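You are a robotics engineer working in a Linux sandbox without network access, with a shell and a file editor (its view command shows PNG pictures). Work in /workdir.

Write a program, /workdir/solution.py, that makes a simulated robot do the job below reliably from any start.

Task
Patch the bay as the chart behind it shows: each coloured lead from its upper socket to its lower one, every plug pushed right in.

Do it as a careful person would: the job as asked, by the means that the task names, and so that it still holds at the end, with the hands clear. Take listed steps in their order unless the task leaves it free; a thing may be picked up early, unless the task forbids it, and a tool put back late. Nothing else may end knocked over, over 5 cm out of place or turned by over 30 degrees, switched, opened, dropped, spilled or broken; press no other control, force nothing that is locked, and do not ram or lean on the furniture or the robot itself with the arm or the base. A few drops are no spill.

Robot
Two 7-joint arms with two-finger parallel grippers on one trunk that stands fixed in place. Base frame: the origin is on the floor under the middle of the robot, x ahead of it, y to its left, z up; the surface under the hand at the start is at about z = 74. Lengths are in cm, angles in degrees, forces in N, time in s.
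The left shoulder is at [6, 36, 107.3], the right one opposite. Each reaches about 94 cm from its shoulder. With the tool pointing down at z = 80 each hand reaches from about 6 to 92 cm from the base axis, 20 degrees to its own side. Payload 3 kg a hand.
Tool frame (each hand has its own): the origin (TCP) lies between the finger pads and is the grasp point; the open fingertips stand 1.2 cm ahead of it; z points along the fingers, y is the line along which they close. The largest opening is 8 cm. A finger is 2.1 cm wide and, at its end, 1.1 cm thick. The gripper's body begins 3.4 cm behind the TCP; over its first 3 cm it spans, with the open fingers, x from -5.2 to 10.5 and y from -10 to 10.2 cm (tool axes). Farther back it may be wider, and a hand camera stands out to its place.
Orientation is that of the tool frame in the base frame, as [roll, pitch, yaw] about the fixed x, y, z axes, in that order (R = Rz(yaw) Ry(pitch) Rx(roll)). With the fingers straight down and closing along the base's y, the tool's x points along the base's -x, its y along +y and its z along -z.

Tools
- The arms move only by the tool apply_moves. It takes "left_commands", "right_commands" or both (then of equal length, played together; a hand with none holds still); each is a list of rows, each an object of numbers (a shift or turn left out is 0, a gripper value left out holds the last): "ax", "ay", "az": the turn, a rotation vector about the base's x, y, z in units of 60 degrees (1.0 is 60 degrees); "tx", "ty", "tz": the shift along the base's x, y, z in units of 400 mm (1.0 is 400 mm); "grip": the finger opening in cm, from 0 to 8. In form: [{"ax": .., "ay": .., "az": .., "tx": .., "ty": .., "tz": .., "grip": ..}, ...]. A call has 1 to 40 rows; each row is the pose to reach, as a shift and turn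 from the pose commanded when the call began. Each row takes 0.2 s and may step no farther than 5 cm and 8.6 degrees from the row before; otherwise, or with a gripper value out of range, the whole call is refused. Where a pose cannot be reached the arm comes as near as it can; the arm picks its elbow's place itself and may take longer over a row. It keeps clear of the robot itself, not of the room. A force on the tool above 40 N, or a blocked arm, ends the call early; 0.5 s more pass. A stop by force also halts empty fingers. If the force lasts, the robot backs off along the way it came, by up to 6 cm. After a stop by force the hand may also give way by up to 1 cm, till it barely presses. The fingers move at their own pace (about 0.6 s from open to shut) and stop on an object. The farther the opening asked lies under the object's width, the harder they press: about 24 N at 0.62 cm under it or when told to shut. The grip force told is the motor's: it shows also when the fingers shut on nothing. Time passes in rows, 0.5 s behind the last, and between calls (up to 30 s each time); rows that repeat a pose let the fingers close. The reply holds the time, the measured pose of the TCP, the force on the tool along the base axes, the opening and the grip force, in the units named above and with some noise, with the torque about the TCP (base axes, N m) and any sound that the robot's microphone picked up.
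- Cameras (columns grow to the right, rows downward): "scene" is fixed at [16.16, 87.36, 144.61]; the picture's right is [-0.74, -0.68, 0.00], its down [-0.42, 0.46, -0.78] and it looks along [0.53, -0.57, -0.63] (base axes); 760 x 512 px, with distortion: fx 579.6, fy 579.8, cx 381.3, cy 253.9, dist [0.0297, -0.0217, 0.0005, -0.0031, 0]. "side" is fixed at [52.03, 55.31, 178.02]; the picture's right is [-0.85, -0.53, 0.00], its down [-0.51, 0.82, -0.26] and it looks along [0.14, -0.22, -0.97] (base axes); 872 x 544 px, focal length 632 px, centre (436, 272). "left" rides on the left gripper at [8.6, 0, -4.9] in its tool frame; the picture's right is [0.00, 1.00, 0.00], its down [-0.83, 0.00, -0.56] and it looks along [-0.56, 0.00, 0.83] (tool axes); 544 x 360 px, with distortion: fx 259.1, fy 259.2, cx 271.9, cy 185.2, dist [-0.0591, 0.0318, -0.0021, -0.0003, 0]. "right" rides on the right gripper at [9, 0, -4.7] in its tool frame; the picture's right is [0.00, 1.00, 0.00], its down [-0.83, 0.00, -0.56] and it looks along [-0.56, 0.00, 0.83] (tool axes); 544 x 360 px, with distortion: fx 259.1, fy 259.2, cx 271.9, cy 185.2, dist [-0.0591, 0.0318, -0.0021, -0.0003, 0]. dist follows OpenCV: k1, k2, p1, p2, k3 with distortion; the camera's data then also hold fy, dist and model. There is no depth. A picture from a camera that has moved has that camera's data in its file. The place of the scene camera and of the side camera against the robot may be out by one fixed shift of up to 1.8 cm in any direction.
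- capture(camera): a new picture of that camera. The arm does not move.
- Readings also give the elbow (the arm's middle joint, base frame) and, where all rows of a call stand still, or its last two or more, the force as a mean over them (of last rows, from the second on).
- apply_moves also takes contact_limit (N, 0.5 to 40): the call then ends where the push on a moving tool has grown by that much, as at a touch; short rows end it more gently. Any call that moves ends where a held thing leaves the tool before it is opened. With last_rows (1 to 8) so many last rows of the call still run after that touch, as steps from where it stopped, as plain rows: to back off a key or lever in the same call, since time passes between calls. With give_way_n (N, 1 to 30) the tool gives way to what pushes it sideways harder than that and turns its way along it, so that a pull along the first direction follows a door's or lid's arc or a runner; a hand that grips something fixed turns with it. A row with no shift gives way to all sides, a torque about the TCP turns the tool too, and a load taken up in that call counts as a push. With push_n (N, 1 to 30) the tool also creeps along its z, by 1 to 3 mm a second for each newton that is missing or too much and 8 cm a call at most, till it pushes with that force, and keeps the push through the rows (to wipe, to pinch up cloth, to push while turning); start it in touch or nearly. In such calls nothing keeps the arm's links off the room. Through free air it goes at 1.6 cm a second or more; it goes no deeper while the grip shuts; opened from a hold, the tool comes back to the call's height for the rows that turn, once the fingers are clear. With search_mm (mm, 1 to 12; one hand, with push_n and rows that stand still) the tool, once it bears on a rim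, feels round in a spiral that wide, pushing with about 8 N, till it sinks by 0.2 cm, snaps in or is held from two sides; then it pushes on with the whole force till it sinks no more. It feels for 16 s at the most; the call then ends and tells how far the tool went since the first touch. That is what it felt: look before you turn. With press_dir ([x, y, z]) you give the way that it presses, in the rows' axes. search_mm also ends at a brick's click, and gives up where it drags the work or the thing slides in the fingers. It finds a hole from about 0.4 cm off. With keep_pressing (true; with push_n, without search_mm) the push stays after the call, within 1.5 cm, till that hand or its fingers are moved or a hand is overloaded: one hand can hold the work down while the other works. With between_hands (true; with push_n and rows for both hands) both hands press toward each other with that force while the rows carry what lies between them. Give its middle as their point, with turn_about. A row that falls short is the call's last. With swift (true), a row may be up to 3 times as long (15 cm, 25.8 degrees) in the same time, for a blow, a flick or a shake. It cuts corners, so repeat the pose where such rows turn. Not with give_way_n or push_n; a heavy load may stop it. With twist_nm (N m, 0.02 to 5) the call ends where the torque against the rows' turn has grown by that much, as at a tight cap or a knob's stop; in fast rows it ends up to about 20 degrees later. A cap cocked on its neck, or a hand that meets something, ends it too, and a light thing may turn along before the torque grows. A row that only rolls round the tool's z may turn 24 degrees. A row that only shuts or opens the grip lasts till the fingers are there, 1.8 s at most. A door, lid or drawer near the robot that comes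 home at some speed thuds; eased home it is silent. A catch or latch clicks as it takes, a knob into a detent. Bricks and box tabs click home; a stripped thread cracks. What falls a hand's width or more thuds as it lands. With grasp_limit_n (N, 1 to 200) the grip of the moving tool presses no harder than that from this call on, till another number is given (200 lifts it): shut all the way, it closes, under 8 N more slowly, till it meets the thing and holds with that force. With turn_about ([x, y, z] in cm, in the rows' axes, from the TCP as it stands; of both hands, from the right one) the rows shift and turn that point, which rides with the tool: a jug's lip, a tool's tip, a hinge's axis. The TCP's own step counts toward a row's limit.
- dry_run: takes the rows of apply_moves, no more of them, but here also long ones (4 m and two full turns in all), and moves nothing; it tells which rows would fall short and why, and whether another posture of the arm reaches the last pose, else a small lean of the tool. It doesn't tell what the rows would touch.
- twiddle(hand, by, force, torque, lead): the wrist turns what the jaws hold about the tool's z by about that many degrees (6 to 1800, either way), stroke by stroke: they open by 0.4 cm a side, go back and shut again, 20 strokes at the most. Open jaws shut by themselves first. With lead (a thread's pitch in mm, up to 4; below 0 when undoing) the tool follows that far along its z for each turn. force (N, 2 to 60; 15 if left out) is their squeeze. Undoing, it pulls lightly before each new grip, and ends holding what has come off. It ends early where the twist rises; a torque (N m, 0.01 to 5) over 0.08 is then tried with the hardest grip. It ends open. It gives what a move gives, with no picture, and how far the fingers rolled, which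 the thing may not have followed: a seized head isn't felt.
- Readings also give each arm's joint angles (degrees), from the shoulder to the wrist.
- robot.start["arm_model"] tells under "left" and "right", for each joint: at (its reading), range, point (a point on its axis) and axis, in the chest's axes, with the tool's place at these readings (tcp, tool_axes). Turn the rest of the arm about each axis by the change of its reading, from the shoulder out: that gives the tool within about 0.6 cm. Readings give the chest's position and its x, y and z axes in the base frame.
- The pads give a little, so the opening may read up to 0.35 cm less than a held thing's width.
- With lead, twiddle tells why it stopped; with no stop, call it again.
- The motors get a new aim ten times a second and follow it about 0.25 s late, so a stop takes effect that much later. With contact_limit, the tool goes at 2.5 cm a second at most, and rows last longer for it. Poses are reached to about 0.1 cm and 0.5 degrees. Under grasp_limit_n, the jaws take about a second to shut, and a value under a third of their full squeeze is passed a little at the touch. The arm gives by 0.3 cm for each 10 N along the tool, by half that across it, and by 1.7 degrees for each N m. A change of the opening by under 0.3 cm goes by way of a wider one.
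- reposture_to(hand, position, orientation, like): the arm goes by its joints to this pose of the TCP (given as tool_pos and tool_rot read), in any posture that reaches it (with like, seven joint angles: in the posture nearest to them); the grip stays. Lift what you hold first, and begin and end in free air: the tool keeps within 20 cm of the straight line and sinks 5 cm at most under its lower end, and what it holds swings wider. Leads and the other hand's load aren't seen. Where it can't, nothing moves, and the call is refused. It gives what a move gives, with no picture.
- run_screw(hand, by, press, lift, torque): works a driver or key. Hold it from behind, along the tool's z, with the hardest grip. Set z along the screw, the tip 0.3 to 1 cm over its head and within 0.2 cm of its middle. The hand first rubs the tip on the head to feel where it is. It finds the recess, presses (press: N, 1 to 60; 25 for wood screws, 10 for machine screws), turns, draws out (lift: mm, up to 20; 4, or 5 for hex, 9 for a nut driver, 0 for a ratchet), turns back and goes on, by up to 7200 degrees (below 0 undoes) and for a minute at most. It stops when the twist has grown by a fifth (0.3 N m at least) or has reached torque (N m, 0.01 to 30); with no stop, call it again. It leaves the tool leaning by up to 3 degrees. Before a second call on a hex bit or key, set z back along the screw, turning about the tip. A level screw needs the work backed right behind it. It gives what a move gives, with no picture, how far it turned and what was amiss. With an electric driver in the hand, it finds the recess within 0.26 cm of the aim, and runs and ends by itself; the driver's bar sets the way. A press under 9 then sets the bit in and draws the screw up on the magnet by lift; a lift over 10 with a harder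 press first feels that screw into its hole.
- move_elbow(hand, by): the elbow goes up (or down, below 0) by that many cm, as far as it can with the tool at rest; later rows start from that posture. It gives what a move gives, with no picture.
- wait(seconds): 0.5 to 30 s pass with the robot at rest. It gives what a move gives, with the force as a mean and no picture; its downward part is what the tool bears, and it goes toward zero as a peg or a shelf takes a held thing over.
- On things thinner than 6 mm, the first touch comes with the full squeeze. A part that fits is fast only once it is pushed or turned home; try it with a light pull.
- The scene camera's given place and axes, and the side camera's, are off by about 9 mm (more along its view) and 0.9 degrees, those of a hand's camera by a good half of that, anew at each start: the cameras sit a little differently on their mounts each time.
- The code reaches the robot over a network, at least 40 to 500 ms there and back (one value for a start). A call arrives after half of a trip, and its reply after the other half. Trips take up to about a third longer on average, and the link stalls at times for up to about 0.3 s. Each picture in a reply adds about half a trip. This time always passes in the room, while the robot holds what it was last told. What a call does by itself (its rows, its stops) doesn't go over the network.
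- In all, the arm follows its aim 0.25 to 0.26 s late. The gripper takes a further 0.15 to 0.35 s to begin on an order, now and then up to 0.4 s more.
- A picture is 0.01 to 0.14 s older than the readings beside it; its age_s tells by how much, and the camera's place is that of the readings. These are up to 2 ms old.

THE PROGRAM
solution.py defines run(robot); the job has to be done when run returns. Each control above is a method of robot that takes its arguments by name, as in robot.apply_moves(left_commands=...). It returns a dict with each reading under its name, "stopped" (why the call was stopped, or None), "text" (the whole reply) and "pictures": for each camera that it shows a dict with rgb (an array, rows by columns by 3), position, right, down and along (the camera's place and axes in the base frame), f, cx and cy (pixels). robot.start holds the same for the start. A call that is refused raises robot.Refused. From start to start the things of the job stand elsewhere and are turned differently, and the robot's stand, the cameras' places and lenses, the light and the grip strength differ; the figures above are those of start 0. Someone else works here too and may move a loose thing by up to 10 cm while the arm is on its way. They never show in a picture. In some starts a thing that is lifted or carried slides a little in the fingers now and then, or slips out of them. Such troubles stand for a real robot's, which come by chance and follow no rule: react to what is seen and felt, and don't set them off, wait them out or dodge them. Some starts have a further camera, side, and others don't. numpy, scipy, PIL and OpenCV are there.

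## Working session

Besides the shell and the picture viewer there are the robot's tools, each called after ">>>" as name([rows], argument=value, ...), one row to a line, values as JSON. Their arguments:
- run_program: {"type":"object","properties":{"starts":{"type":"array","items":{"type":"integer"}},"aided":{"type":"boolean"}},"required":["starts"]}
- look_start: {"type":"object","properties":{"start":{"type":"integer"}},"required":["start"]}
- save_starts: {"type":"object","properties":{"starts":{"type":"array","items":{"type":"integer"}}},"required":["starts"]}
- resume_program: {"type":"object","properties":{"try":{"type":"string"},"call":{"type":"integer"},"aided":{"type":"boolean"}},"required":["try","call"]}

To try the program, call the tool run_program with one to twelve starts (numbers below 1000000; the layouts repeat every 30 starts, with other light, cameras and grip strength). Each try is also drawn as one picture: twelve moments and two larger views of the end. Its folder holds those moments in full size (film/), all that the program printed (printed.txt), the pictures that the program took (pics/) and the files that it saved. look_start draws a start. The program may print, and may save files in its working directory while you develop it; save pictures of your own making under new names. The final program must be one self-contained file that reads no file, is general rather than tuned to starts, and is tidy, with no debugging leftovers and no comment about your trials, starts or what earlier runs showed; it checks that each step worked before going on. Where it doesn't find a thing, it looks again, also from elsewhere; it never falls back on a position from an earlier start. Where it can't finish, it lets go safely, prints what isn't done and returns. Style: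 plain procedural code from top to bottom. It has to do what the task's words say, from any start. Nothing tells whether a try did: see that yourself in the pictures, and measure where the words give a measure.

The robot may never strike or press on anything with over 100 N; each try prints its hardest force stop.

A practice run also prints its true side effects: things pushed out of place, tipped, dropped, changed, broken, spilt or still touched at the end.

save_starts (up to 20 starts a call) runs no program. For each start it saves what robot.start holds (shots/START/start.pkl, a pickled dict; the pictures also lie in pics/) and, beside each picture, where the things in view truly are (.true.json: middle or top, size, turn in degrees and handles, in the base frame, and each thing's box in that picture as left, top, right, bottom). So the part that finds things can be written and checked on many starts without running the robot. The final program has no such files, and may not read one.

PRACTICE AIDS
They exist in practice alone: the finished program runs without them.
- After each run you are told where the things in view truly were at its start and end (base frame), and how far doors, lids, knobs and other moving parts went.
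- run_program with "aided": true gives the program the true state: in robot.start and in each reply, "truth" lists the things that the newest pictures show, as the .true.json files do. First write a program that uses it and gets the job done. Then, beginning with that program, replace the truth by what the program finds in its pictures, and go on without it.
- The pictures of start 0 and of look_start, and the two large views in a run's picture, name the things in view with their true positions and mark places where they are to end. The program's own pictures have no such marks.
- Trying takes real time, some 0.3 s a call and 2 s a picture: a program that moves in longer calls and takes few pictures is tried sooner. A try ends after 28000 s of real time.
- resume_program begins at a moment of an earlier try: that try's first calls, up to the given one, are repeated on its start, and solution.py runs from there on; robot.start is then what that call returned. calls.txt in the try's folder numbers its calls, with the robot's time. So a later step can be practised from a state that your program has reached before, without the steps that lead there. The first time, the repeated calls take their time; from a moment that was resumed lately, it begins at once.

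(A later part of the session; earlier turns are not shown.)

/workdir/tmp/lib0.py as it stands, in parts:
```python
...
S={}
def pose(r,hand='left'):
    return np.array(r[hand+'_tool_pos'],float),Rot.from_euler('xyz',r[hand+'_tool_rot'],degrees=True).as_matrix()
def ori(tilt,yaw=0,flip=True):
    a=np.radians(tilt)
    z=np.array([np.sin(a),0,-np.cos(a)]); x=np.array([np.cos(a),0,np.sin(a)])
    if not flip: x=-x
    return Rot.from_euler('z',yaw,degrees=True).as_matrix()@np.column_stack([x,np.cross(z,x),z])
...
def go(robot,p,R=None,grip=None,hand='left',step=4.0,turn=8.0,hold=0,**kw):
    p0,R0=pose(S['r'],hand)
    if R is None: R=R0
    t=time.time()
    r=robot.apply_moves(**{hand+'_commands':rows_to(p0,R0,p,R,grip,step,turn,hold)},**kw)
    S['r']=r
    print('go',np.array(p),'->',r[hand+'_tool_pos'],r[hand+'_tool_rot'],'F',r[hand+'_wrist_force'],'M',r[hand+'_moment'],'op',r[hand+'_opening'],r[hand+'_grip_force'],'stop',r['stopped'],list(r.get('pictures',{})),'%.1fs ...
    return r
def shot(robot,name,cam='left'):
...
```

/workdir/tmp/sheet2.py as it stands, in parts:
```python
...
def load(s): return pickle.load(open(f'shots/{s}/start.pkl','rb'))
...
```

>>> run_program(starts=[0], aided=true)

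```text
start 0: the program ran to its end; ended at 43 s after 28 calls; force stops 0; side effects: patch yellow b is still touched; picture: runs/004_start0/film.png
truly, at the start (base frame, cm): red patch lead middle [72.9, 61.9, 74.3]; red plug middle [82.2, 64.5, 74.7], turned -87.0 degrees; red plug middle [82.4, 60.2, 74.7], turned -87.0 degrees; orange patch lead middle [68.1, 13.4, 74.3]; orange plug middle [77.3, 16.2, 74.7], turned -86.0 degrees; orange plug middle [77.6, 11.9, 74.7], turned -86.0 degrees; yellow patch lead middle [67.0, 39.7, 74.3]; yellow plug middle [76.5, 41.8, 74.7], turned -90.0 degrees; yellow plug middle [76.5, 37.5, 74.7], turned -90.0 degrees; green patch lead middle [67.0, 22.4, 74.3]; green plug middle [76.5, 24.6, 74.7], turned -90.0 degrees; green plug middle [76.5, 20.3, 74.7], turned -90.0 degrees; blue patch lead middle [63.3, 71.4, 74.3]; blue plug middle [72.9, 71.2, 74.7], turned -104.0 degrees; blue plug middle [71.9, 67.1, 74.7], turned -104.0 degrees; purple patch lead middle [66.2, 0.5, 74.3]
truly, at the end (base frame, cm): red patch lead middle [72.9, 61.9, 74.3]; red plug middle [82.2, 64.5, 74.7], turned -87.0 degrees; red plug middle [82.4, 60.2, 74.7], turned -87.0 degrees; orange patch lead middle [68.1, 13.4, 74.3]; orange plug middle [77.3, 16.2, 74.7], turned -86.0 degrees; orange plug middle [77.6, 11.9, 74.7], turned -86.0 degrees; yellow patch lead middle [67.1, 39.7, 74.9]; yellow plug middle [76.5, 41.9, 74.7], turned -90.0 degrees; yellow plug middle [76.5, 37.6, 76.6], turned -90.0 degrees; green patch lead middle [67.0, 22.4, 74.3]; green plug middle [76.5, 24.6, 74.7], turned -90.0 degrees; green plug middle [76.5, 20.3, 74.7], turned -90.0 degrees; blue patch lead middle [63.3, 71.4, 74.3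]; blue plug middle [72.9, 71.2, 74.7], turned -104.0 degrees; blue plug middle [71.9, 67.1, 74.7], turned -104.0 degrees; purple patch lead middle [66.2, 0.5, 74.3]
M [-0.01, -0.19, 0.02] op 1.4 0.0 stop stopped in row 9 (left hand): the force on the tool changed by as much as was asked; the commanded pose now lies on the row's line, as far along as the tool got [] 3.8s
go [76.  36.  77.2] -> [76.12, 36.03, 77.07] [-179.8, 14.5, 180.0] F [0.0, 0.9, -0.5] M [-0.05, -0.02, -0.01] op 1.4 0.0 stop None [] 3.1s
go [83.  36.  77.2] -> [79.19, 36.02, 77.13] [-179.8, 14.7, -180.0] F [-0.8, -0.2, -0.4] M [0.01, 0.04, -0.02] op 1.4 0.0 stop stopped in row 10 (left hand): the force on the tool changed by as much as was asked; the commanded pose now lies on the row's line, as far along as the tool got [] 3.8s
go [76.  36.  77.5] -> [75.97, 35.96, 77.51] [-179.9, 20.1, 180.0] F [-0.1, -0.1, 0.3] M [0.04, 0.02, -0.03] op 1.4 0.1 stop None [] 2.4s
go [83.  36.  77.5] -> [79.75, 35.97, 77.5] [-179.9, 20.2, 180.0] F [-0.4, -0.3, -0.5] M [-0.01, 0.03, 0.0] op 1.4 0.2 stop stopped in row 11 (left hand): the force on the tool changed by as much as was asked; the commanded pose now lies on the row's line, as far along as the tool got [] 4.1s
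go [76 36 82] -> [75.93, 35.87, 82.04] [179.8, 15.2, 180.0] F [0.5, -0.5, 0.2] M [-0.01, 0.0, 0.0] op 3.15 0.0 stop None [] 2.6s
go [75.6 37.5 79. ] -> [75.61, 37.6, 78.92] [-179.9, 14.8, -179.9] F [0.5, 0.5, 0.1] M [0.01, -0.03, 0.02] op 3.15 0.1 stop None [] 3.4s
go [75.6 37.5 74.5] -> [75.54, 37.57, 75.43] [-179.9, 14.8, -179.9] F [0.0, 0.6, 0.3] M [0.04, -0.03, -0.03] op 3.21 0.3 stop stopped in row 14 (left hand): the force on the tool changed by as much as was asked; the commanded pose now lies on the row's line, as far along as the tool got [] 5.7s
go [75.54 37.57 75.63] -> [75.56, 37.58, 75.68] [179.9, 15.0, 179.7] F [0.0, 0.2, 0.1] M [-0.01, -0.03, 0.02] op 3.19 0.1 stop None [] 1.6s
go [75.54 37.57 75.63] -> [75.49, 37.63, 75.64] [179.9, 15.0, -179.8] F [-0.2, 0.5, 0.7] M [0.02, -0.01, -0.01] op 1.25 24.0 stop None [] 3.2s
go [75.54 37.57 77.63] -> [75.51, 37.54, 77.58] [179.9, 15.0, 179.7] F [-0.6, 0.7, 0.4] M [0.01, -0.02, 0.03] op 1.25 24.1 stop None [] 2.3s
[{'name': 'yellow patch lead', 'centre': [67.1, 39.7, 74.9], 'corners': [[62.2, 41.1, 74.2], [62.3, 38.1, 74.6], [73.3, 37.6, 76.6], [73.4, 41.9, 74.7]], 'top_z': 76.6}, {'name': 'yellow plug', 'centre': [76.5, 41.9, 74.7], 'size': [1.4, 1.4, 6.6], 'yaw': -90.0, 'tilt': 90, 'foot_top_z': [73.9, 75.5]}, {'name': 'yellow plug', 'centre': [76.4, 37.6, 76.6], 'size': [1.4, 1.4, 6.6], 'yaw': -90.0, 'tilt': 90, 'foot_top_z': [75.9, 77.4]}]
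```

```bash
cd /workdir; grep "^go \[83" runs/004_start0/printed.txt | cut -c1-130; cat > tmp/mont.py <<'E'
import pickle,cv2,numpy as np,sys
# usage: mont.py cols width file[:x0,y0,x1,y1] ...
cols=int(sys.argv[1]);W=int(sys.argv[2]);ims=[]
for a in sys.argv[3:]:
    f,_,c=a.partition(':')
    im=pickle.load(open(f,'rb'))['rgb'][:,:,::-1] if f.endswith('pkl') else cv2.imread(f)
    if c:
        x0,y0,x1,y1=map(int,c.split(','));im=im[y0:y1,x0:x1]
    s=W/im.shape[1]
    im=cv2.resize(im,(W,int(im.shape[0]*s)),interpolation=cv2.INTER_CUBIC if s>1 else cv2.INTER_AREA)
    cv2.putText(im,f.split('/')[-1].rsplit('.',1)[0],(3,14),0,0.5,(0,255,255),1)
    ims.append(im)
H=max(i.shape[0] for i in ims)
ims=[np.pad(i,((0,H-i.shape[0]),(0,0),(0,0))) for i in ims]
while len(ims)%cols: ims.append(ims[0]*0)
cv2.imwrite('/workdir/tmp/v.png',np.vstack([np.hstack(ims[i:i+cols]) for i in range(0,len(ims),cols)]))
E
R=runs/004_start0; python3 tmp/mont.py 3 544 $R/s0.pkl:140,100,520,350 $R/s1.pkl $R/b0.pkl $R/b1.pkl $R/b2.pkl $R/b3.pkl:140,100,520,350
```

```text
go [83.  36.  77.2] -> [77.72, 36.06, 77.27] [-179.9, 0.5, 179.6] F [-0.7, -0.2, 0.2] M [-0.09, -0.07, -0.05] op 1.4 0.0 stop stop
go [83.  36.  78.5] -> [77.82, 35.99, 78.47] [-179.9, -0.2, -179.9] F [0.2, 0.1, -0.6] M [0.01, -0.04, 0.01] op 1.4 0.0 stop stopp
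go [83.  36.  79.5] -> [78.65, 36.0, 79.55] [179.8, 0.2, -179.9] F [0.0, 0.3, -0.1] M [-0.02, -0.01, -0.01] op 1.4 0.0 stop stoppe
go [83. 36. 81.] -> [80.16, 36.02, 80.92] [-179.8, -0.3, -179.9] F [-0.4, -0.2, -0.1] M [0.03, -0.03, -0.01] op 1.4 0.1 stop stopp
go [83.  36.  77.2] -> [78.77, 35.97, 77.39] [179.7, 10.4, 179.9] F [-3.2, 0.5, 0.3] M [-0.01, -0.19, 0.02] op 1.4 0.0 stop stoppe
go [83.  36.  77.2] -> [79.19, 36.02, 77.13] [-179.8, 14.7, -180.0] F [-0.8, -0.2, -0.4] M [0.01, 0.04, -0.02] op 1.4 0.0 stop sto
go [83.  36.  77.5] -> [79.75, 35.97, 77.5] [-179.9, 20.2, 180.0] F [-0.4, -0.3, -0.5] M [-0.01, 0.03, 0.0] op 1.4 0.2 stop stoppe
```

View /workdir/tmp/v.png

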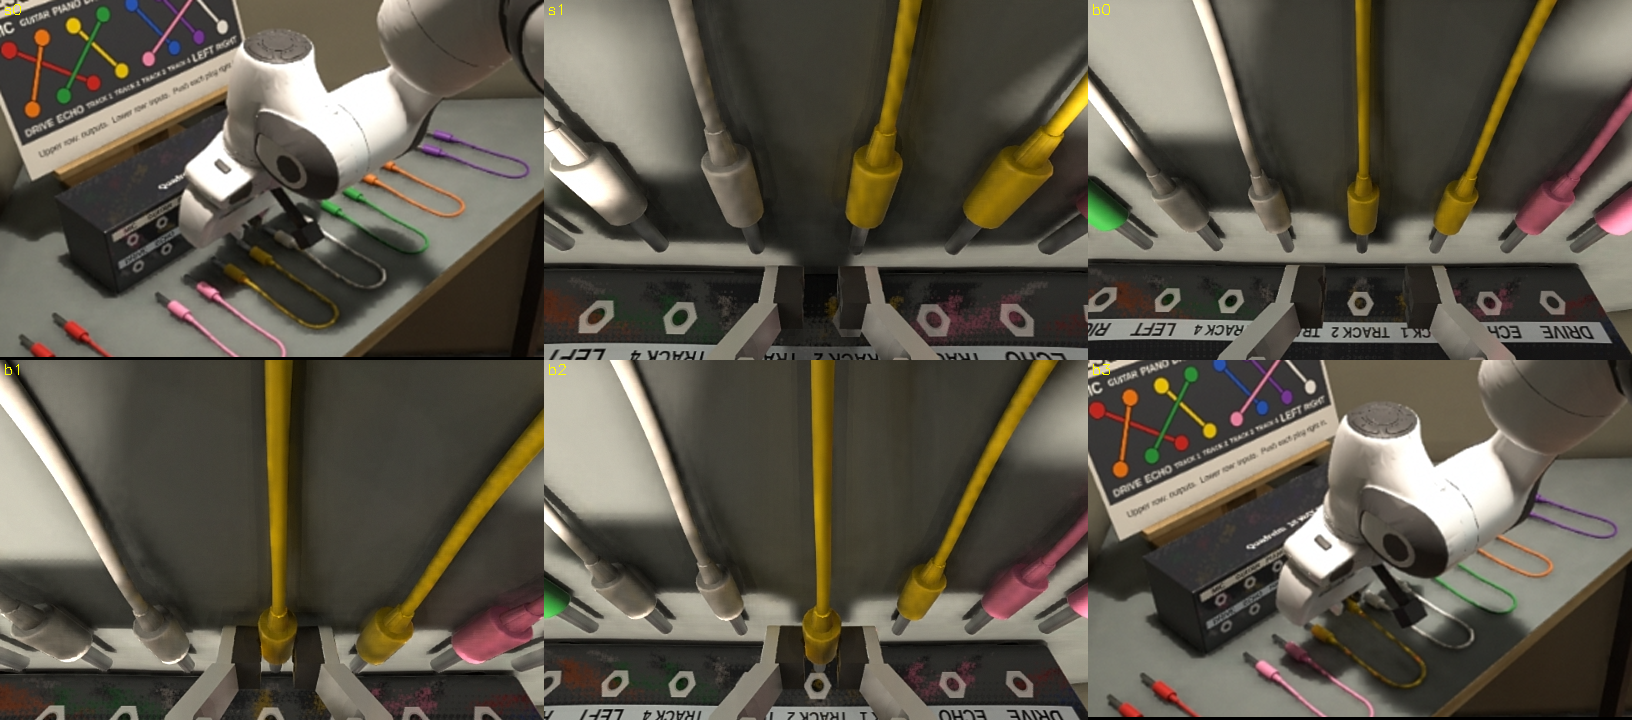

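```bash
cd /workdir; cat tmp/lib0.py > solution.py; cat >> solution.py <<'E'
def probe(robot,a,b,R,name):
    go(robot,a,R,step=4)
    r=go(robot,b,R,step=0.5,contact_limit=4)
    p,R2=pose(r); d=np.array(b,float)-a; d/=np.linalg.norm(d)
    r=go(robot,p+0.25*d,R,hold=3)
    print('PROBE',name,pose(r)[0],'F',r['left_wrist_force'],'M',r['left_moment'],r['left_joint angles'])
    go(robot,a,R,step=4)
def run(robot):
    S['r']=robot.start
    p,R=pose(S['r'],'right')
    r=go(robot,[35,-40,110],R,hand='right')
    go(robot,[72,36,92],ori(0,0,False),grip=1.4)
    probe(robot,[86,36,87.5],[86,36,83],ori(0,0,False),'top')
    go(robot,[78,36,88],ori(0,0,False))
    for z in (80.2,81,81.8,82.6): probe(robot,[77.5,36,z],[83,36,z],ori(0,0,False),'u0 %.1f'%z)
    go(robot,[72,20,88],ori(0,0,False))
    go(robot,[72,-8,84],ori(0,0,False))
    for t in (0,20,25,30): probe(robot,[72,-8,79],[72,-8,74],ori(t,0,False),'table u%d'%t)
    go(robot,[70,0,92],ori(0,0,False))
    go(robot,[70,30,95],ori(0,90,False))
    go(robot,[70,30,95],ori(0,175,False))
    go(robot,[74,36,88],ori(25,0))
    for t in (25,35,45): probe(robot,[77,36,77.5],[83,36,77.5],ori(t),'face f%d'%t)
    shot(robot,'s0','scene')
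    for t in (35,45): probe(robot,[78,36,81.7],[83,36,81.7],ori(t),'face up f%d'%t)
    go(robot,[74,20,86],ori(35))
    go(robot,[74,-6,82],ori(35))
    for t in (35,45,52): probe(robot,[74,-6,78.5],[74,-6,74],ori(t),'table f%d'%t)
    shot(robot,'s1','scene')
E
```

```text
(no output)
```

>>> run_program(starts=[6])

```text
start 6: the program crashed; ended at 77 s after 47 calls; force stops 4, the hardest at 40 N; side effects: none; picture: runs/005_start6/film.png
truly, at the start (base frame, cm): red patch lead middle [67.0, 56.9, 74.3]; red plug middle [76.5, 59.0, 74.7], turned -90.0 degrees; red plug middle [76.5, 54.7, 74.7], turned -90.0 degrees; orange patch lead middle [67.0, 13.9, 74.3]; orange plug middle [76.5, 16.0, 74.7], turned -90.0 degrees; orange plug middle [76.5, 11.7, 74.7], turned -90.0 degrees; yellow patch lead middle [67.0, 39.7, 74.3]; yellow plug middle [76.5, 41.8, 74.7], turned -90.0 degrees; yellow plug middle [76.5, 37.5, 74.7], turned -90.0 degrees; green patch lead middle [67.0, 22.4, 74.3]; green plug middle [76.5, 24.6, 74.7], turned -90.0 degrees; green plug middle [76.5, 20.3, 74.7], turned -90.0 degrees; blue patch lead middle [75.3, 67.9, 74.3]; blue plug middle [84.9, 69.5, 74.7], turned -93.0 degrees; blue plug middle [84.6, 65.2, 74.7], turned -93.0 degrees; purple patch lead middle [72.0, 4.2, 74.3]
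truly, at the end (base frame, cm): red patch lead middle [67.0, 56.9, 74.3]; red plug middle [76.5, 59.0, 74.7], turned -90.0 degrees; red plug middle [76.5, 54.7, 74.7], turned -90.0 degrees; orange patch lead middle [67.0, 13.9, 74.3]; orange plug middle [76.5, 16.0, 74.7], turned -90.0 degrees; orange plug middle [76.5, 11.7, 74.7], turned -90.0 degrees; yellow patch lead middle [67.0, 39.7, 74.3]; yellow plug middle [76.5, 41.8, 74.7], turned -90.0 degrees; yellow plug middle [76.5, 37.5, 74.7], turned -90.0 degrees; green patch lead middle [67.0, 22.4, 74.3]; green plug middle [76.5, 24.6, 74.7], turned -90.0 degrees; green plug middle [76.5, 20.3, 74.7], turned -90.0 degrees; blue patch lead middle [75.3, 67.9, 74.3]; blue plug middle [84.9, 69.5, 74.7], turned -93.0 degrees; blue plug middle [84.6, 65.2, 74.7], turned -93.0 degrees; purple patch lead middle [72.0, 4.2, 74.3]
78.61] [-180.0, 25.1, -179.8] F [0.3, -0.1, -0.2] M [-0.05, -0.01, 0.01] op 1.38 0.0 stop None [] 1.0s
go [72 -8 79] -> [71.99, -7.91, 78.99] [-179.8, 29.9, 179.8] F [0.2, 0.0, 0.3] M [0.0, 0.03, -0.01] op 1.38 0.1 stop None [] 1.3s
go [72 -8 74] -> [71.89, -7.88, 75.57] [-179.9, 29.8, -179.7] F [-0.3, -1.0, 0.4] M [-0.02, -0.03, -0.01] op 1.38 0.1 stop stopped in row 9 (left hand): the force on the tool changed by as much as was asked; the commanded pose now lies on the row's line, as far along as the tool got [] 3.6s
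go [71.89 -7.88 75.32] -> [71.92, -7.87, 75.57] [179.9, 30.3, -179.8] F [1.2, 0.8, 4.8] M [-0.03, -0.03, 0.01] op 1.39 0.1 stop None [] 2.6s
PROBE table u30 [71.92 -7.87 75.57] F [1.2, 0.8, 4.8] M [-0.03, -0.03, 0.01] [36.4, 62.3, -3.6, 75.4, -40.1, 22.1, 70.5]
go [72 -8 79] -> [71.93, -7.95, 78.75] [179.6, 30.0, 179.6] F [1.0, 0.3, 0.6] M [-0.02, 0.02, 0.04] op 1.38 0.2 stop None [] 1.0s
go [70  0 92] -> [69.69, -0.14, 91.84] [-179.6, 0.1, 180.0] F [-0.4, -0.6, 0.1] M [0.03, -0.04, 0.02] op 1.38 0.0 stop None [] 2.3s
go [70 30 95] -> [70.3, 30.05, 95.31] [179.7, -0.2, -89.7] F [-0.4, -0.3, 0.6] M [0.01, 0.01, 0.03] op 1.38 0.0 stop None [] 4.8s
go [70 30 95] -> [70.06, 30.04, 94.93] [180.0, -0.1, -27.4] F [-0.4, 0.4, -1.1] M [-0.01, -0.03, -0.01] op 1.38 0.1 stop None [] 4.0s
go [74 36 88] -> [70.09, 30.16, 94.82] [179.9, -0.5, -27.0] F [0.0, 0.2, -0.6] M [-0.04, -0.02, -0.02] op 1.38 0.0 stop None [] 1.6s
go [77.  36.  77.5] -> [70.15, 30.28, 94.73] [-180.0, -0.4, -27.1] F [-0.1, -0.1, -0.4] M [0.01, 0.01, 0.02] op 1.38 0.1 stop None [] 1.5s
Traceback (most recent call last):
  File "solution.py", line 61, in run
    for t in (25,35,45): probe(robot,[77,36,77.5],[83,36,77.5],ori(t),'face f%d'%t)
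                         ~~~~~^^^^^^^^^^^^^^^^^^^^^^^^^^^^^^^^^^^^^^^^^^^^^^^^^^^^^
  File "solution.py", line 41, in probe
    r=go(robot,b,R,step=0.5,contact_limit=4)
  File "solution.py", line 27, in go
    r=robot.apply_moves(**{hand+'_commands':rows_to(p0,R0,p,R,grip,step,turn,hold)},**kw)
Refused: the rows must be a list of 1 to 40 entries
```

```bash
cd /workdir; grep -E "^PROBE" runs/005_start6/printed.txt | cut -c1-170; grep -E "^go" runs/005_start6/printed.txt | grep -v "stop None" | grep -v "as much as" | cut -c1-330; tail -3 runs/005_start6/calls.txt
```

```text
PROBE top [85.85 36.09 85.21] F [-1.7, 0.1, 5.1] M [-0.01, 0.1, 0.02] [-9.3, 68.4, 21.1, 44.3, -20.8, 69.9, 6.5]
PROBE u0 80.2 [79.56 36.17 80.41] F [-3.9, 0.1, 2.1] M [-0.19, -0.21, -0.26] [-15.0, 55.2, 20.1, 77.1, -21.0, 51.2, 9.7]
PROBE u0 81.0 [80.5  35.93 81.03] F [-4.6, 0.0, 3.1] M [-0.16, -0.25, -0.25] [-14.0, 56.3, 19.7, 73.7, -20.2, 53.2, 9.2]
PROBE u0 81.8 [81.95 35.97 82.03] F [-7.3, 2.0, 1.5] M [-0.06, -0.21, 0.03] [-12.4, 58.4, 18.9, 67.7, -19.1, 56.9, 8.5]
PROBE u0 82.6 [81.91 35.87 82.7 ] F [-9.5, -1.2, 3.9] M [0.06, -0.12, 0.04] [-12.0, 57.6, 18.3, 67.9, -18.4, 57.2, 8.3]
PROBE table u0 [72.47 -6.49 83.78] F [-11.9, 10.8, 5.5] M [-1.41, -1.13, -0.65] [21.5, 63.5, 19.9, 56.1, -19.7, 61.3, 39.2]
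PROBE table u20 [72.63 -6.97 82.19] F [-0.2, 0.5, 0.1] M [-0.04, 0.02, 0.01] [27.0, 56.2, 9.5, 74.1, -31.4, 37.0, 54.7]
PROBE table u25 [71.97 -8.11 75.53] F [-1.8, 1.0, 3.5] M [0.06, 0.06, 0.05] [32.3, 63.2, 2.7, 72.5, -36.3, 27.3, 63.1]
PROBE table u30 [71.92 -7.87 75.57] F [1.2, 0.8, 4.8] M [-0.03, -0.03, 0.01] [36.4, 62.3, -3.6, 75.4, -40.1, 22.1, 70.5]
go [72 -8 84] -> [72.17, -6.43, 84.36] [-179.5, 0.0, 180.0] F [0.8, 0.1, -0.8] M [0.02, 0.04, -0.01] op 1.4 0.1 stop stopped in row 8 (left hand): the force on the tool passed its limit at 40 N (the readings are from after the stop); the commanded pose is now the measured one [] 3.4s
go [72 -8 79] -> [72.38, -6.56, 83.85] [-178.3, 0.9, 179.3] F [-3.6, 3.0, -0.9] M [-0.09, -0.23, -0.22] op 1.4 0.0 stop stopped in row 2 (left hand): the force on the tool passed its limit at 40 N (the readings are from after the stop); the commanded pose is now the measured one [] 1.9s
go [72 -8 79] -> [72.7, -6.64, 83.34] [-176.7, 2.6, 179.0] F [-9.8, 12.7, 8.9] M [-1.28, -0.61, -0.35] op 1.4 0.1 stop stopped in row 2 (left hand): the force on the tool passed its limit at 40 N (the readings are from after the stop); the commanded pose is now the measured one [] 1.7s
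go [72 -8 79] -> [72.54, -6.89, 82.45] [-178.2, 6.4, 179.2] F [-0.1, 0.6, -0.2] M [0.0, -0.01, 0.02] op 1.4 0.0 stop stopped in row 3 (left hand): the force on the tool passed its limit at 40 N (the readings are from after the stop); the commanded pose is now the measured one [] 1.5s
44 75.3 s apply_moves
45 76.3 s apply_moves
46 77.2 s apply_moves
```

```bash
cd /workdir; cat tmp/lib0.py > solution.py; cat >> solution.py <<'E'
def tr(c):
    for t in S['r']['truth']:
        if c in t['name']: print('   ',{k:v for k,v in t.items() if k not in('size','box')})
def run(robot):
    S['r']=robot.start
    p,R=pose(S['r'],'right')
    r=go(robot,[35,-40,110],R,hand='right')
    R=ori(27,0,False)
    go(robot,[72,37.5,85],R,grip=3.0)
    go(robot,[75.0,37.5,77.5],R); 
    go(robot,[75.0,37.5,75.65],R,step=0.6,hold=1)
    go(robot,[75.0,37.5,75.65],R,grip=0); shot(robot,'b0')
    go(robot,[76.5,37.45,77.65],R,step=1); shot(robot,'b1'); tr('yellow')
    r=go(robot,[81.2,37.45,77.65],R,step=0.2,contact_limit=5); print(r['text'].split('right_tool')[0]); shot(robot,'b2'); tr('yellow')
    r=robot.apply_moves(left_commands=[{}]*10,push_n=15,search_mm=4,press_dir=[1,0,0]); S['r']=r; print(r['text']); shot(robot,'b3');tr('yellow')
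    p,_=pose(r)
    go(robot,p,R,grip=3.0); 
    go(robot,p+[-3,0,3],R); shot(robot,'b4');tr('yellow')
    go(robot,[70,37.5,95],ori(0,0,False)); shot(robot,'b5'); shot(robot,'b6','scene');tr('yellow')
E
```

```text
(no output)
```

>>> run_program(starts=[0], aided=true)

```text
start 0: the program ran to its end; ended at 27 s after 18 calls; force stops 0; side effects: none; picture: runs/006_start0/film.png
truly, at the start (base frame, cm): red patch lead middle [72.9, 61.9, 74.3]; red plug middle [82.2, 64.5, 74.7], turned -87.0 degrees; red plug middle [82.4, 60.2, 74.7], turned -87.0 degrees; orange patch lead middle [68.1, 13.4, 74.3]; orange plug middle [77.3, 16.2, 74.7], turned -86.0 degrees; orange plug middle [77.6, 11.9, 74.7], turned -86.0 degrees; yellow patch lead middle [67.0, 39.7, 74.3]; yellow plug middle [76.5, 41.8, 74.7], turned -90.0 degrees; yellow plug middle [76.5, 37.5, 74.7], turned -90.0 degrees; green patch lead middle [67.0, 22.4, 74.3]; green plug middle [76.5, 24.6, 74.7], turned -90.0 degrees; green plug middle [76.5, 20.3, 74.7], turned -90.0 degrees; blue patch lead middle [63.3, 71.4, 74.3]; blue plug middle [72.9, 71.2, 74.7], turned -104.0 degrees; blue plug middle [71.9, 67.1, 74.7], turned -104.0 degrees; purple patch lead middle [66.2, 0.5, 74.3]
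truly, at the end (base frame, cm): red patch lead middle [72.9, 61.9, 74.3]; red plug middle [82.2, 64.5, 74.7], turned -87.0 degrees; red plug middle [82.4, 60.2, 74.7], turned -87.0 degrees; orange patch lead middle [68.1, 13.4, 74.3]; orange plug middle [77.3, 16.2, 74.7], turned -86.0 degrees; orange plug middle [77.6, 11.9, 74.7], turned -86.0 degrees; yellow patch lead middle [71.4, 38.3, 75.0]; yellow plug middle [79.0, 43.5, 74.7], turned -74.0 degrees; yellow plug middle [81.8, 37.5, 76.8], turned -90.0 degrees; green patch lead middle [67.0, 22.4, 74.3]; green plug middle [76.5, 24.6, 74.7], turned -90.0 degrees; green plug middle [76.5, 20.3, 74.7], turned -90.0 degrees; blue patch lead middle [63.3, 71.4, 74.3]; blue plug middle [72.9, 71.2, 74.7], turned -104.0 degrees; blue plug middle [71.9, 67.1, 74.7], turned -104.0 degrees; purple patch lead middle [66.2, 0.5, 74.3]
ean force: [-6.35, 1.67, 1.17]
left_moment: [0.03, 0.01, 0.08]
left_opening: 1.25
left_grip_force: 23.7
left_joint angles: [-1.2, 51.5, 0.3, 96.0, 3.3, 6.6, -4.6]
left_elbow: [35.84, 36.58, 120.3]
right_tool_pos: [35.16, -39.86, 109.97]
right_tool_rot: [-180.0, 0.0, -180.0]
right_wrist_force: [0.8, 0.1, 0.0]
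right_mean force: [-0.03, -0.11, 0.17]
right_moment: [-0.01, 0.04, -0.04]
right_opening: 8.0
right_grip_force: 0.1
right_joint angles: [9.1, -50.6, -14.0, 156.2, -11.2, 73.9, 3.3]
right_elbow: [-12.8, -41.01, 133.56]
left joints allow a turn about the tool's z of: [250.0, -160.0]
the left tool went since the first touch: [0.73, 0.05, 0.05]
chest position: [-0.0, 0.01, 107.3]
chest axes: [[1.0, 0.0, -0.0001], [0.0, 1.0, -0.0001], [0.0001, 0.0001, 1.0]]
stopped in row 10 (left hand): it sank and bears again, or is held from two sides; the commanded pose is now the measured one
    {'name': 'yellow patch lead', 'centre': [71.4, 38.3, 75.0], 'corners': [[66.5, 38.5, 74.2], [67.4, 35.2, 74.7], [78.7, 37.5, 76.7], [76.0, 42.7, 74.7]], 'top_z': 76.7}
    {'name': 'yellow plug', 'centre': [79.0, 43.5, 74.7], 'yaw': -74.0, 'tilt': 90, 'foot_top_z': [73.9, 75.5]}
    {'name': 'yellow plug', 'centre': [81.8, 37.5, 76.8], 'yaw': -90.0, 'tilt': 91, 'foot_top_z': [76.0, 77.5]}
go [80.34 37.48 77.68] -> [80.32, 37.48, 77.65] [-179.9, 27.0, 179.6] F [0.3, -0.1, -0.2] M [0.0, 0.03, -0.01] op 3.03 0.1 stop None [] 2.7s
go [77.34 37.48 80.68] -> [77.32, 37.41, 80.72] [180.0, 27.0, -179.9] F [0.6, 0.2, 0.2] M [-0.03, 0.01, 0.0] op 3.03 0.1 stop None [] 2.2s
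    {'name': 'yellow patch lead', 'centre': [71.4, 38.3, 75.0], 'corners': [[66.5, 38.5, 74.2], [67.4, 35.2, 74.7], [78.7, 37.5, 76.7], [76.0, 42.7, 74.7]], 'top_z': 76.7}
    {'name': 'yellow plug', 'centre': [79.0, 43.5, 74.7], 'yaw': -74.0, 'tilt': 90, 'foot_top_z': [73.9, 75.5]}
    {'name': 'yellow plug', 'centre': [81.8, 37.5, 76.8], 'yaw': -90.0, 'tilt': 91, 'foot_top_z': [76.0, 77.5]}
go [70.  37.5 95. ] -> [69.89, 37.57, 94.91] [-180.0, 0.2, -179.9] F [-0.2, -0.1, 0.0] M [-0.01, 0.04, -0.02] op 3.03 0.1 stop None [] 2.5s
    {'name': 'yellow patch lead', 'centre': [71.4, 38.3, 75.0], 'corners': [[66.5, 38.5, 74.2], [67.4, 35.2, 74.7], [78.7, 37.5, 76.7], [76.0, 42.7, 74.7]], 'top_z': 76.7}
    {'name': 'yellow plug', 'centre': [79.0, 43.5, 74.7], 'yaw': -74.0, 'tilt': 90, 'foot_top_z': [73.9, 75.5]}
    {'name': 'yellow plug', 'centre': [81.8, 37.5, 76.8], 'yaw': -90.0, 'tilt': 91, 'foot_top_z': [76.0, 77.5]}
```

```bash
cd /workdir; R=runs/006_start0; grep -E "^go|sound|heard|click" $R/printed.txt | cut -c1-200 | sed -n 4,9p;  python3 tmp/mont.py 3 544 $R/b1.pkl $R/b2.pkl $R/b3.pkl $R/b4.pkl $R/b5.pkl $R/b6.pkl:140,140,460,352
```

```text
go [75.   37.5  75.65] -> [74.92, 37.47, 75.56] [180.0, 27.1, -179.8] F [0.3, 0.0, 0.0] M [-0.01, 0.0, 0.01] op 2.99 0.0 stop None [] 3.7s
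go [75.   37.5  75.65] -> [74.98, 37.53, 75.63] [180.0, 27.1, -179.8] F [-0.2, -0.3, -0.1] M [-0.03, 0.01, -0.03] op 1.25 24.0 stop None [] 1.5s
go [76.5  37.45 77.65] -> [76.49, 37.5, 77.66] [-180.0, 27.1, 179.7] F [0.4, 0.1, 0.0] M [0.0, -0.04, 0.01] op 1.25 23.4 stop None [] 2.1s
go [81.2  37.45 77.65] -> [79.41, 37.43, 77.64] [179.9, 27.1, -179.8] F [0.5, 1.9, -0.7] M [0.0, 0.03, 0.08] op 1.25 24.0 stop stopped in row 17 (left hand): the force on the tool changed by as much a
go [80.34 37.48 77.68] -> [80.32, 37.48, 77.65] [-179.9, 27.0, 179.6] F [0.3, -0.1, -0.2] M [0.0, 0.03, -0.01] op 3.03 0.1 stop None [] 2.7s
go [77.34 37.48 80.68] -> [77.32, 37.41, 80.72] [180.0, 27.0, -179.9] F [0.6, 0.2, 0.2] M [-0.03, 0.01, 0.0] op 3.03 0.1 stop None [] 2.2s
```

View /workdir/tmp/v.png

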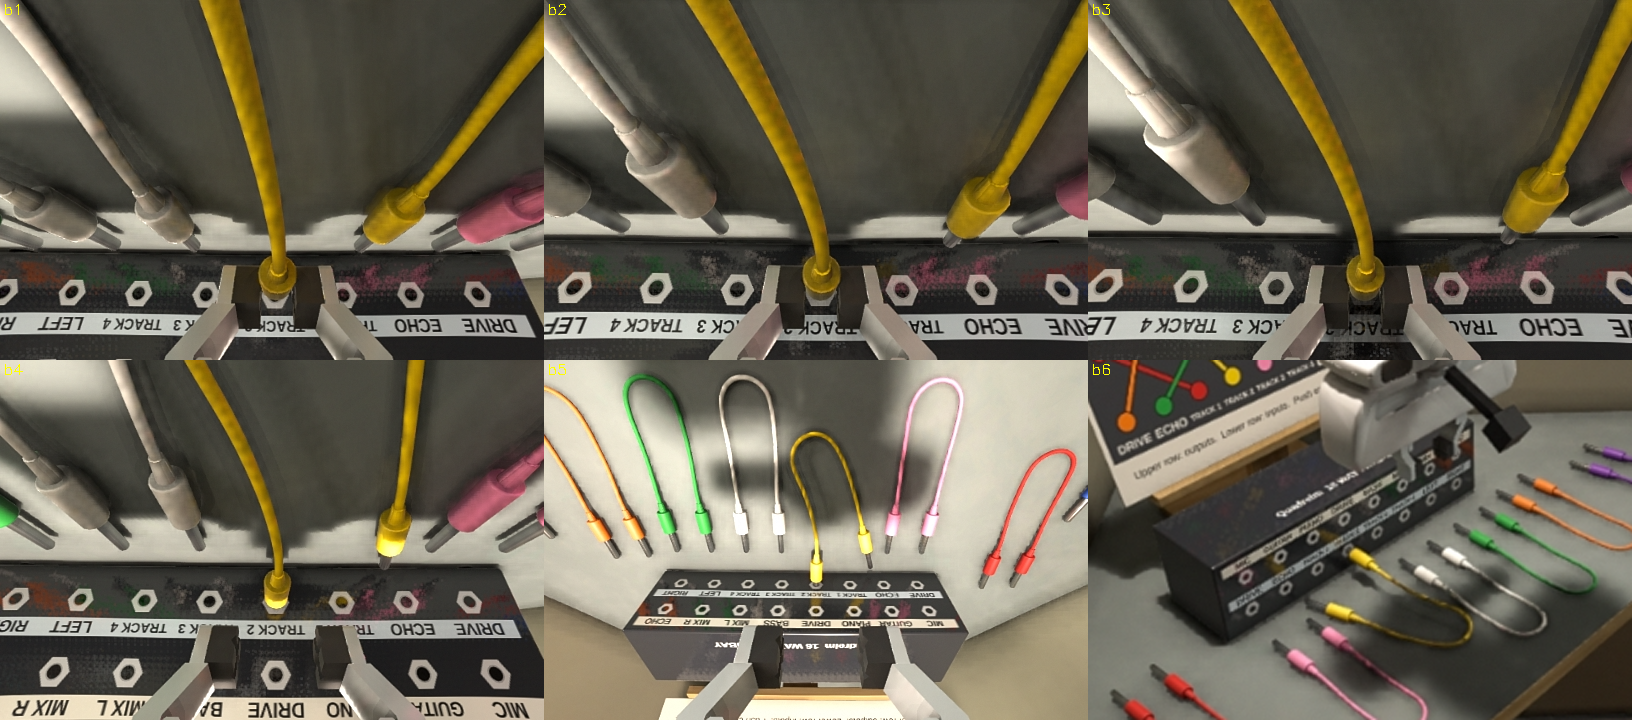

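```bash
cd /workdir; cat runs/006_start0/calls.txt | tr '\n' ';'; cat tmp/lib0.py > solution.py; cat >> solution.py <<'E'
def tr(c):
    for t in S['r']['truth']:
        if c in t['name']: print('   ',{k:v for k,v in t.items() if k not in('size','box','name','foot_top_z')})
def run(robot):
    S['r']=robot.start
    p,_=pose(S['r'])
    R=ori(27,0,False)
    for i in range(7):
        r=go(robot,[80.5+0.25*i,37.5,77.68],R,hold=3); print('MF',r.get('left_mean force'),[l for l in r['text'].split('\n') if 'ound' in l or 'lick' in l])
        if r['left_wrist_force'][0]<-25: break
    shot(robot,'c0'); tr('yellow')
    p,_=pose(r)
    go(robot,p,R,grip=3.0); 
    go(robot,p+[-3,0,3],R); shot(robot,'c1');tr('yellow')
    b=[t for t in S['r']['truth'] if t['name']=='yellow plug' and t['centre'][2]<75.5][0]
    yaw=b['yaw']+90; d=np.array([np.cos(np.radians(yaw)),np.sin(np.radians(yaw)),0])
    g=np.array(b['centre'])-1.2*d; g[2]=75.6
    R=ori(20,yaw,False)
    go(robot,g+[-1,0,3.5],R,grip=2.6); go(robot,g,R,step=0.7,hold=1); go(robot,g,R,grip=0)
    go(robot,g+[-1,0,2],R,step=1)
    R=ori(20,0,False)
    go(robot,[67,41.5,77.6],R,step=2); go(robot,[67,41.5,75.7],R,step=1,hold=1); go(robot,[67,41.5,75.7],R,grip=2.6)
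    go(robot,[67,41.5,79],R,step=1)
    go(robot,[62,37.5,95],ori(0,0,False)); shot(robot,'c2'); shot(robot,'c3','scene');tr('yellow')
    # lift green
    R=ori(15,0,False)
    go(robot,[75.3,24.6,80],R); go(robot,[75.3,24.6,75.55],R,step=1,hold=1); go(robot,[75.3,24.6,75.55],R,grip=0)
    for k,z in enumerate([81,87,93,100,107]):
        go(robot,[73,24.6,z],R,step=2,hold=2); shot(robot,'d%d'%k,'scene'); tr('green')
    go(robot,[73,24.6,78],R,step=2); go(robot,[73,24.6,75.7],R,step=1);go(robot,[73,24.6,75.7],R,grip=2.6)
    go(robot,[62,27.5,95],ori(0,0,False)); shot(robot,'d5'); tr('green')
E
```

```text
1 4.0 s apply_moves;2 7.4 s apply_moves;3 8.7 s apply_moves;4 11.1 s apply_moves;5 12.4 s apply_moves;6 12.6 s capture;7 13.9 s apply_moves;8 14.0 s capture;9 18.2 s apply_moves;10 18.5 s capture;11 21.8 s apply_moves;12 22.0 s capture;13 23.4 s apply_moves;14 24.4 s apply_moves;15 24.6 s capture;16 26.3 s apply_moves;17 26.4 s capture;18 26.6 s capture;
```

>>> resume_program(try="runs/006_start0", call=11, aided=true)

```text
start 0: the program ran to its end; ended at 73 s after 39 calls; force stops 3, the hardest at 48 N; side effects: none; picture: runs/007_start0/film.png
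truly, at the start (base frame, cm): red patch lead middle [72.9, 61.9, 74.3]; red plug middle [82.2, 64.5, 74.7], turned -87.0 degrees; red plug middle [82.4, 60.2, 74.7], turned -87.0 degrees; orange patch lead middle [68.1, 13.4, 74.3]; orange plug middle [77.3, 16.2, 74.7], turned -86.0 degrees; orange plug middle [77.6, 11.9, 74.7], turned -86.0 degrees; yellow patch lead middle [67.0, 39.7, 74.3]; yellow plug middle [76.5, 41.8, 74.7], turned -90.0 degrees; yellow plug middle [76.5, 37.5, 74.7], turned -90.0 degrees; green patch lead middle [67.0, 22.4, 74.3]; green plug middle [76.5, 24.6, 74.7], turned -90.0 degrees; green plug middle [76.5, 20.3, 74.7], turned -90.0 degrees; blue patch lead middle [63.3, 71.4, 74.3]; blue plug middle [72.9, 71.2, 74.7], turned -104.0 degrees; blue plug middle [71.9, 67.1, 74.7], turned -104.0 degrees; purple patch lead middle [66.2, 0.5, 74.3]
truly, at the end (base frame, cm): red patch lead middle [72.9, 61.9, 74.3]; red plug middle [82.2, 64.5, 74.7], turned -87.0 degrees; red plug middle [82.4, 60.2, 74.7], turned -87.0 degrees; orange patch lead middle [68.1, 13.4, 74.3]; orange plug middle [77.3, 16.2, 74.7], turned -86.0 degrees; orange plug middle [77.6, 11.9, 74.7], turned -86.0 degrees; yellow patch lead middle [72.2, 38.4, 75.0]; yellow plug middle [79.7, 44.1, 74.7], turned -71.0 degrees; yellow plug middle [82.6, 37.4, 76.8], turned -90.0 degrees; green patch lead middle [65.3, 21.9, 74.3]; green plug middle [74.1, 24.7, 74.7], turned -92.0 degrees; green plug middle [75.2, 19.4, 74.7], turned -92.0 degrees; blue patch lead middle [63.3, 71.4, 74.3]; blue plug middle [72.9, 71.2, 74.7], turned -104.0 degrees; blue plug middle [71.9, 67.1, 74.7], turned -104.0 degrees; purple patch lead middle [66.2, 0.5, 74.3]
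    {'centre': [76.5, 19.9, 74.7], 'yaw': -90.0, 'tilt': 90}
go [73.  24.6 87. ] -> [72.98, 24.54, 87.07] [179.9, 15.2, 179.7] F [-0.1, 0.7, -0.7] M [0.0, 0.02, 0.02] op 1.28 24.7 stop None [] 3.4s
    {'centre': [66.5, 23.1, 79.4], 'corners': [[62.3, 24.7, 79.6], [62.1, 23.6, 77.6], [73.2, 19.9, 74.7], [71.1, 24.6, 86.3]], 'top_z': 86.3}
    {'centre': [74.2, 24.5, 86.3], 'yaw': -91.0, 'tilt': 90}
    {'centre': [76.3, 19.5, 74.7], 'yaw': -98.0, 'tilt': 90}
go [73.  24.6 93. ] -> [72.99, 24.61, 92.99] [179.9, 14.6, -179.8] F [-0.1, -0.2, 0.0] M [0.02, -0.01, -0.01] op 1.26 24.0 stop None [] 4.1s
    {'centre': [65.9, 24.1, 84.3], 'corners': [[62.3, 26.0, 85.1], [62.1, 25.2, 82.9], [71.0, 20.7, 76.6], [71.1, 24.6, 92.3]], 'top_z': 92.3}
    {'centre': [74.2, 24.6, 92.2], 'yaw': -90.0, 'tilt': 90}
    {'centre': [73.7, 19.9, 75.4], 'yaw': 177.0, 'tilt': 68}
go [ 73.   24.6 100. ] -> [73.02, 24.62, 99.85] [-179.8, 15.0, 179.7] F [0.1, 0.5, 0.0] M [0.02, 0.02, 0.02] op 1.26 24.0 stop None [] 2.8s
    {'centre': [64.5, 25.5, 90.8], 'corners': [[61.6, 27.6, 91.3], [61.5, 26.8, 89.0], [71.1, 24.6, 99.1], [71.1, 24.6, 99.1]], 'top_z': 99.1}
    {'centre': [74.2, 24.6, 99.1], 'yaw': -91.0, 'tilt': 90}
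    {'centre': [65.7, 22.2, 77.1], 'yaw': 142.0, 'tilt': 22}
go [ 73.   24.6 107. ] -> [72.94, 24.63, 106.99] [179.8, 14.9, -179.9] F [0.1, -0.5, -1.1] M [0.0, -0.03, 0.0] op 1.26 24.0 stop None [] 3.3s
    {'centre': [66.2, 24.8, 95.8], 'corners': [[64.8, 26.3, 95.3], [65.6, 22.6, 83.6], [71.0, 24.6, 106.2], [71.0, 24.6, 106.2]], 'top_z': 106.2}
    {'centre': [74.1, 24.6, 106.2], 'yaw': -90.0, 'tilt': 90}
    {'centre': [65.8, 22.2, 80.5], 'yaw': 117.0, 'tilt': 7}
go [73.  24.6 78. ] -> [73.15, 24.58, 78.1] [-179.7, 15.2, -179.7] F [-0.6, 0.2, 1.0] M [0.03, 0.0, 0.06] op 1.26 23.7 stop None [] 7.6s
go [73.  24.6 75.7] -> [72.93, 24.6, 75.69] [179.9, 14.8, 179.7] F [-0.3, 0.3, -0.1] M [-0.04, 0.01, -0.02] op 1.26 23.8 stop None [] 3.2s
go [73.  24.6 75.7] -> [73.0, 24.63, 75.73] [179.9, 15.3, -179.8] F [-0.3, 0.9, 0.8] M [0.0, 0.05, 0.01] op 2.57 0.1 stop None [] 3.1s
go [62.  27.5 95. ] -> [61.93, 27.5, 94.86] [-179.9, -0.1, 180.0] F [0.3, -0.5, -0.6] M [-0.02, -0.01, -0.02] op 2.57 0.1 stop None [] 3.6s
    {'centre': [65.3, 21.9, 74.3], 'corners': [[60.5, 23.4, 74.2], [60.8, 19.9, 74.2], [72.1, 19.5, 74.7], [71.1, 24.8, 74.8]], 'top_z': 74.8}
    {'centre': [74.1, 24.7, 74.7], 'yaw': -92.0, 'tilt': 88}
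    {'centre': [75.2, 19.4, 74.7], 'yaw': -92.0, 'tilt': 90}
```

```bash
cd /workdir; R=runs/007_start0; head -36 $R/printed.txt | cut -c1-175;  python3 tmp/mont.py 4 400 $R/c1.pkl:72,60,472,360 $R/c2.pkl:72,0,472,300 $R/c3.pkl:180,140,460,352 $R/d0.pkl:260,90,540,300 $R/d1.pkl:260,90,540,300 $R/d2.pkl:260,90,540,300 $R/d3.pkl:260,90,540,300 $R/d4.pkl:260,90,540,300
```

```text
go [80.5  37.5  77.68] -> [80.79, 37.47, 77.76] [179.9, 27.5, 179.7] F [10.4, -0.4, -0.6] M [-0.01, -0.12, 0.01] op 1.24 24.3 stop None [] 3.0s
MF [9.72, -0.23, -0.83] []
go [80.75 37.5  77.68] -> [80.77, 37.45, 77.78] [-180.0, 27.1, -180.0] F [8.7, -0.2, -0.5] M [-0.04, -0.25, 0.08] op 1.24 23.8 stop None [] 3.3s
MF [8.83, -0.25, 0.03] []
go [81.   37.5  77.68] -> [80.76, 37.46, 77.78] [-180.0, 27.1, -180.0] F [0.8, -0.4, 2.5] M [-0.07, -0.42, 0.09] op 1.24 23.8 stop None [] 2.8s
MF [0.0, -0.97, 2.81] []
go [81.25 37.5  77.68] -> [80.77, 37.47, 77.77] [-180.0, 27.2, 179.9] F [-14.1, -2.7, 7.0] M [0.28, -0.44, -0.08] op 1.25 24.1 stop None [] 4.0s
MF [-14.11, -2.72, 7.48] []
go [81.5  37.5  77.68] -> [80.98, 37.47, 77.69] [179.9, 29.0, 179.8] F [-1.5, -1.2, 2.3] M [0.19, -0.22, 0.04] op 1.24 23.4 stop stopped in row 3 (left hand): the force on the
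MF [-32.99, -5.9, 12.27] []
go [81.75 37.5  77.68] -> [81.01, 37.46, 77.75] [179.9, 28.5, 179.8] F [-25.4, -1.6, 5.6] M [0.33, -1.18, 0.15] op 1.24 23.8 stop None [] 3.6s
MF [-27.48, -0.84, 5.91] []
    {'centre': [72.2, 38.3, 75.1], 'corners': [[67.1, 38.1, 74.3], [68.1, 35.2, 74.9], [79.4, 37.5, 76.9], [76.7, 43.0, 74.7]], 'top_z': 76.9}
    {'centre': [79.6, 44.1, 74.7], 'yaw': -70.0, 'tilt': 90}
    {'centre': [82.5, 37.5, 76.9], 'yaw': -90.0, 'tilt': 89}
go [81.01 37.46 77.75] -> [81.26, 37.47, 77.92] [-179.9, 27.8, 180.0] F [-4.3, 0.5, 1.4] M [0.06, -0.25, -0.01] op 2.95 0.3 stop stopped in row 1 (left hand): the force on the
go [78.01 37.46 80.75] -> [78.08, 37.47, 80.76] [180.0, 26.9, -180.0] F [0.6, 0.1, 0.3] M [-0.02, 0.02, 0.0] op 2.25 0.1 stop None [] 1.7s
    {'centre': [72.2, 38.3, 75.1], 'corners': [[67.1, 38.1, 74.3], [68.1, 35.2, 74.8], [79.4, 37.5, 76.8], [76.7, 43.0, 74.7]], 'top_z': 76.8}
    {'centre': [79.6, 44.1, 74.7], 'yaw': -70.0, 'tilt': 90}
    {'centre': [82.5, 37.5, 76.8], 'yaw': -90.0, 'tilt': 90}
go [77.47 43.69 79.1 ] -> [77.49, 43.69, 79.1] [-179.9, 20.1, -159.5] F [-0.3, 0.5, 0.0] M [0.01, -0.03, -0.02] op 2.64 0.1 stop None [] 1.8s
go [78.47 43.69 75.6 ] -> [78.2, 43.67, 76.74] [-179.9, 20.7, -160.8] F [-15.8, 1.9, 21.0] M [0.02, -0.15, -0.4] op 2.59 0.0 stop None [] 3.8s
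go [78.47 43.69 75.6 ] -> [78.44, 43.64, 76.03] [-179.4, 20.9, -161.5] F [-8.6, 2.5, 4.7] M [-0.43, -0.55, -0.55] op 2.54 0.0 stop stopped in row 1 (left hand): the force on t
go [77.47 43.69 77.6 ] -> [77.61, 43.73, 77.5] [-179.9, 19.8, -159.4] F [0.9, -0.4, -0.9] M [0.01, 0.02, -0.04] op 2.54 0.1 stop None [] 1.1s
go [67.  41.5 77.6] -> [66.97, 41.52, 77.6] [179.8, 20.3, 179.8] F [0.3, 0.0, 0.3] M [-0.07, 0.02, -0.03] op 2.54 0.0 stop None [] 2.5s
go [67.  41.5 75.7] -> [67.0, 41.47, 75.73] [179.8, 19.5, 179.8] F [-0.1, 1.1, -0.7] M [-0.01, 0.0, 0.02] op 2.54 0.1 stop None [] 1.9s
go [67.  41.5 75.7] -> [66.99, 41.49, 75.74] [-179.8, 19.9, 179.9] F [-0.3, -1.3, -0.8] M [-0.02, 0.04, -0.03] op 2.54 0.0 stop None [] 1.9s
go [67.  41.5 79. ] -> [66.97, 41.54, 78.93] [-180.0, 20.1, -179.7] F [-0.3, -0.1, -1.1] M [-0.04, 0.02, 0.05] op 2.54 0.1 stop None [] 1.8s
go [62.  37.5 95. ] -> [61.74, 37.55, 94.94] [180.0, 0.4, 179.8] F [-1.3, 0.6, -0.9] M [-0.02, -0.01, 0.02] op 2.54 0.0 stop None [] 2.0s
    {'centre': [72.2, 38.4, 75.0], 'corners': [[67.2, 38.2, 74.2], [68.2, 35.3, 74.7], [79.5, 37.4, 76.8], [76.8, 43.1, 74.7]], 'top_z': 76.8}
    {'centre': [79.7, 44.1, 74.7], 'yaw': -71.0, 'tilt': 90}
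    {'centre': [82.6, 37.4, 76.8], 'yaw': -90.0, 'tilt': 90}
go [75.3 24.6 80. ] -> [75.55, 24.64, 80.09] [-180.0, 14.7, -179.8] F [1.0, 0.6, 0.8] M [-0.03, 0.03, -0.04] op 2.54 0.0 stop None [] 2.5s
go [75.3  24.6  75.55] -> [75.26, 24.42, 75.59] [-180.0, 14.7, -179.8] F [-0.6, 0.7, 0.5] M [0.01, -0.02, 0.03] op 2.54 0.0 stop None [] 2.3s
go [75.3  24.6  75.55] -> [75.25, 24.61, 75.48] [-179.8, 15.2, 179.8] F [-0.6, -0.1, -0.1] M [-0.06, -0.01, 0.03] op 1.28 24.3 stop None [] 2.4s
go [73.  24.6 81. ] -> [73.07, 24.63, 81.09] [179.9, 15.2, -179.8] F [0.4, 0.4, -1.0] M [-0.03, 0.0, 0.0] op 1.28 24.3 stop None [] 4.7s
```

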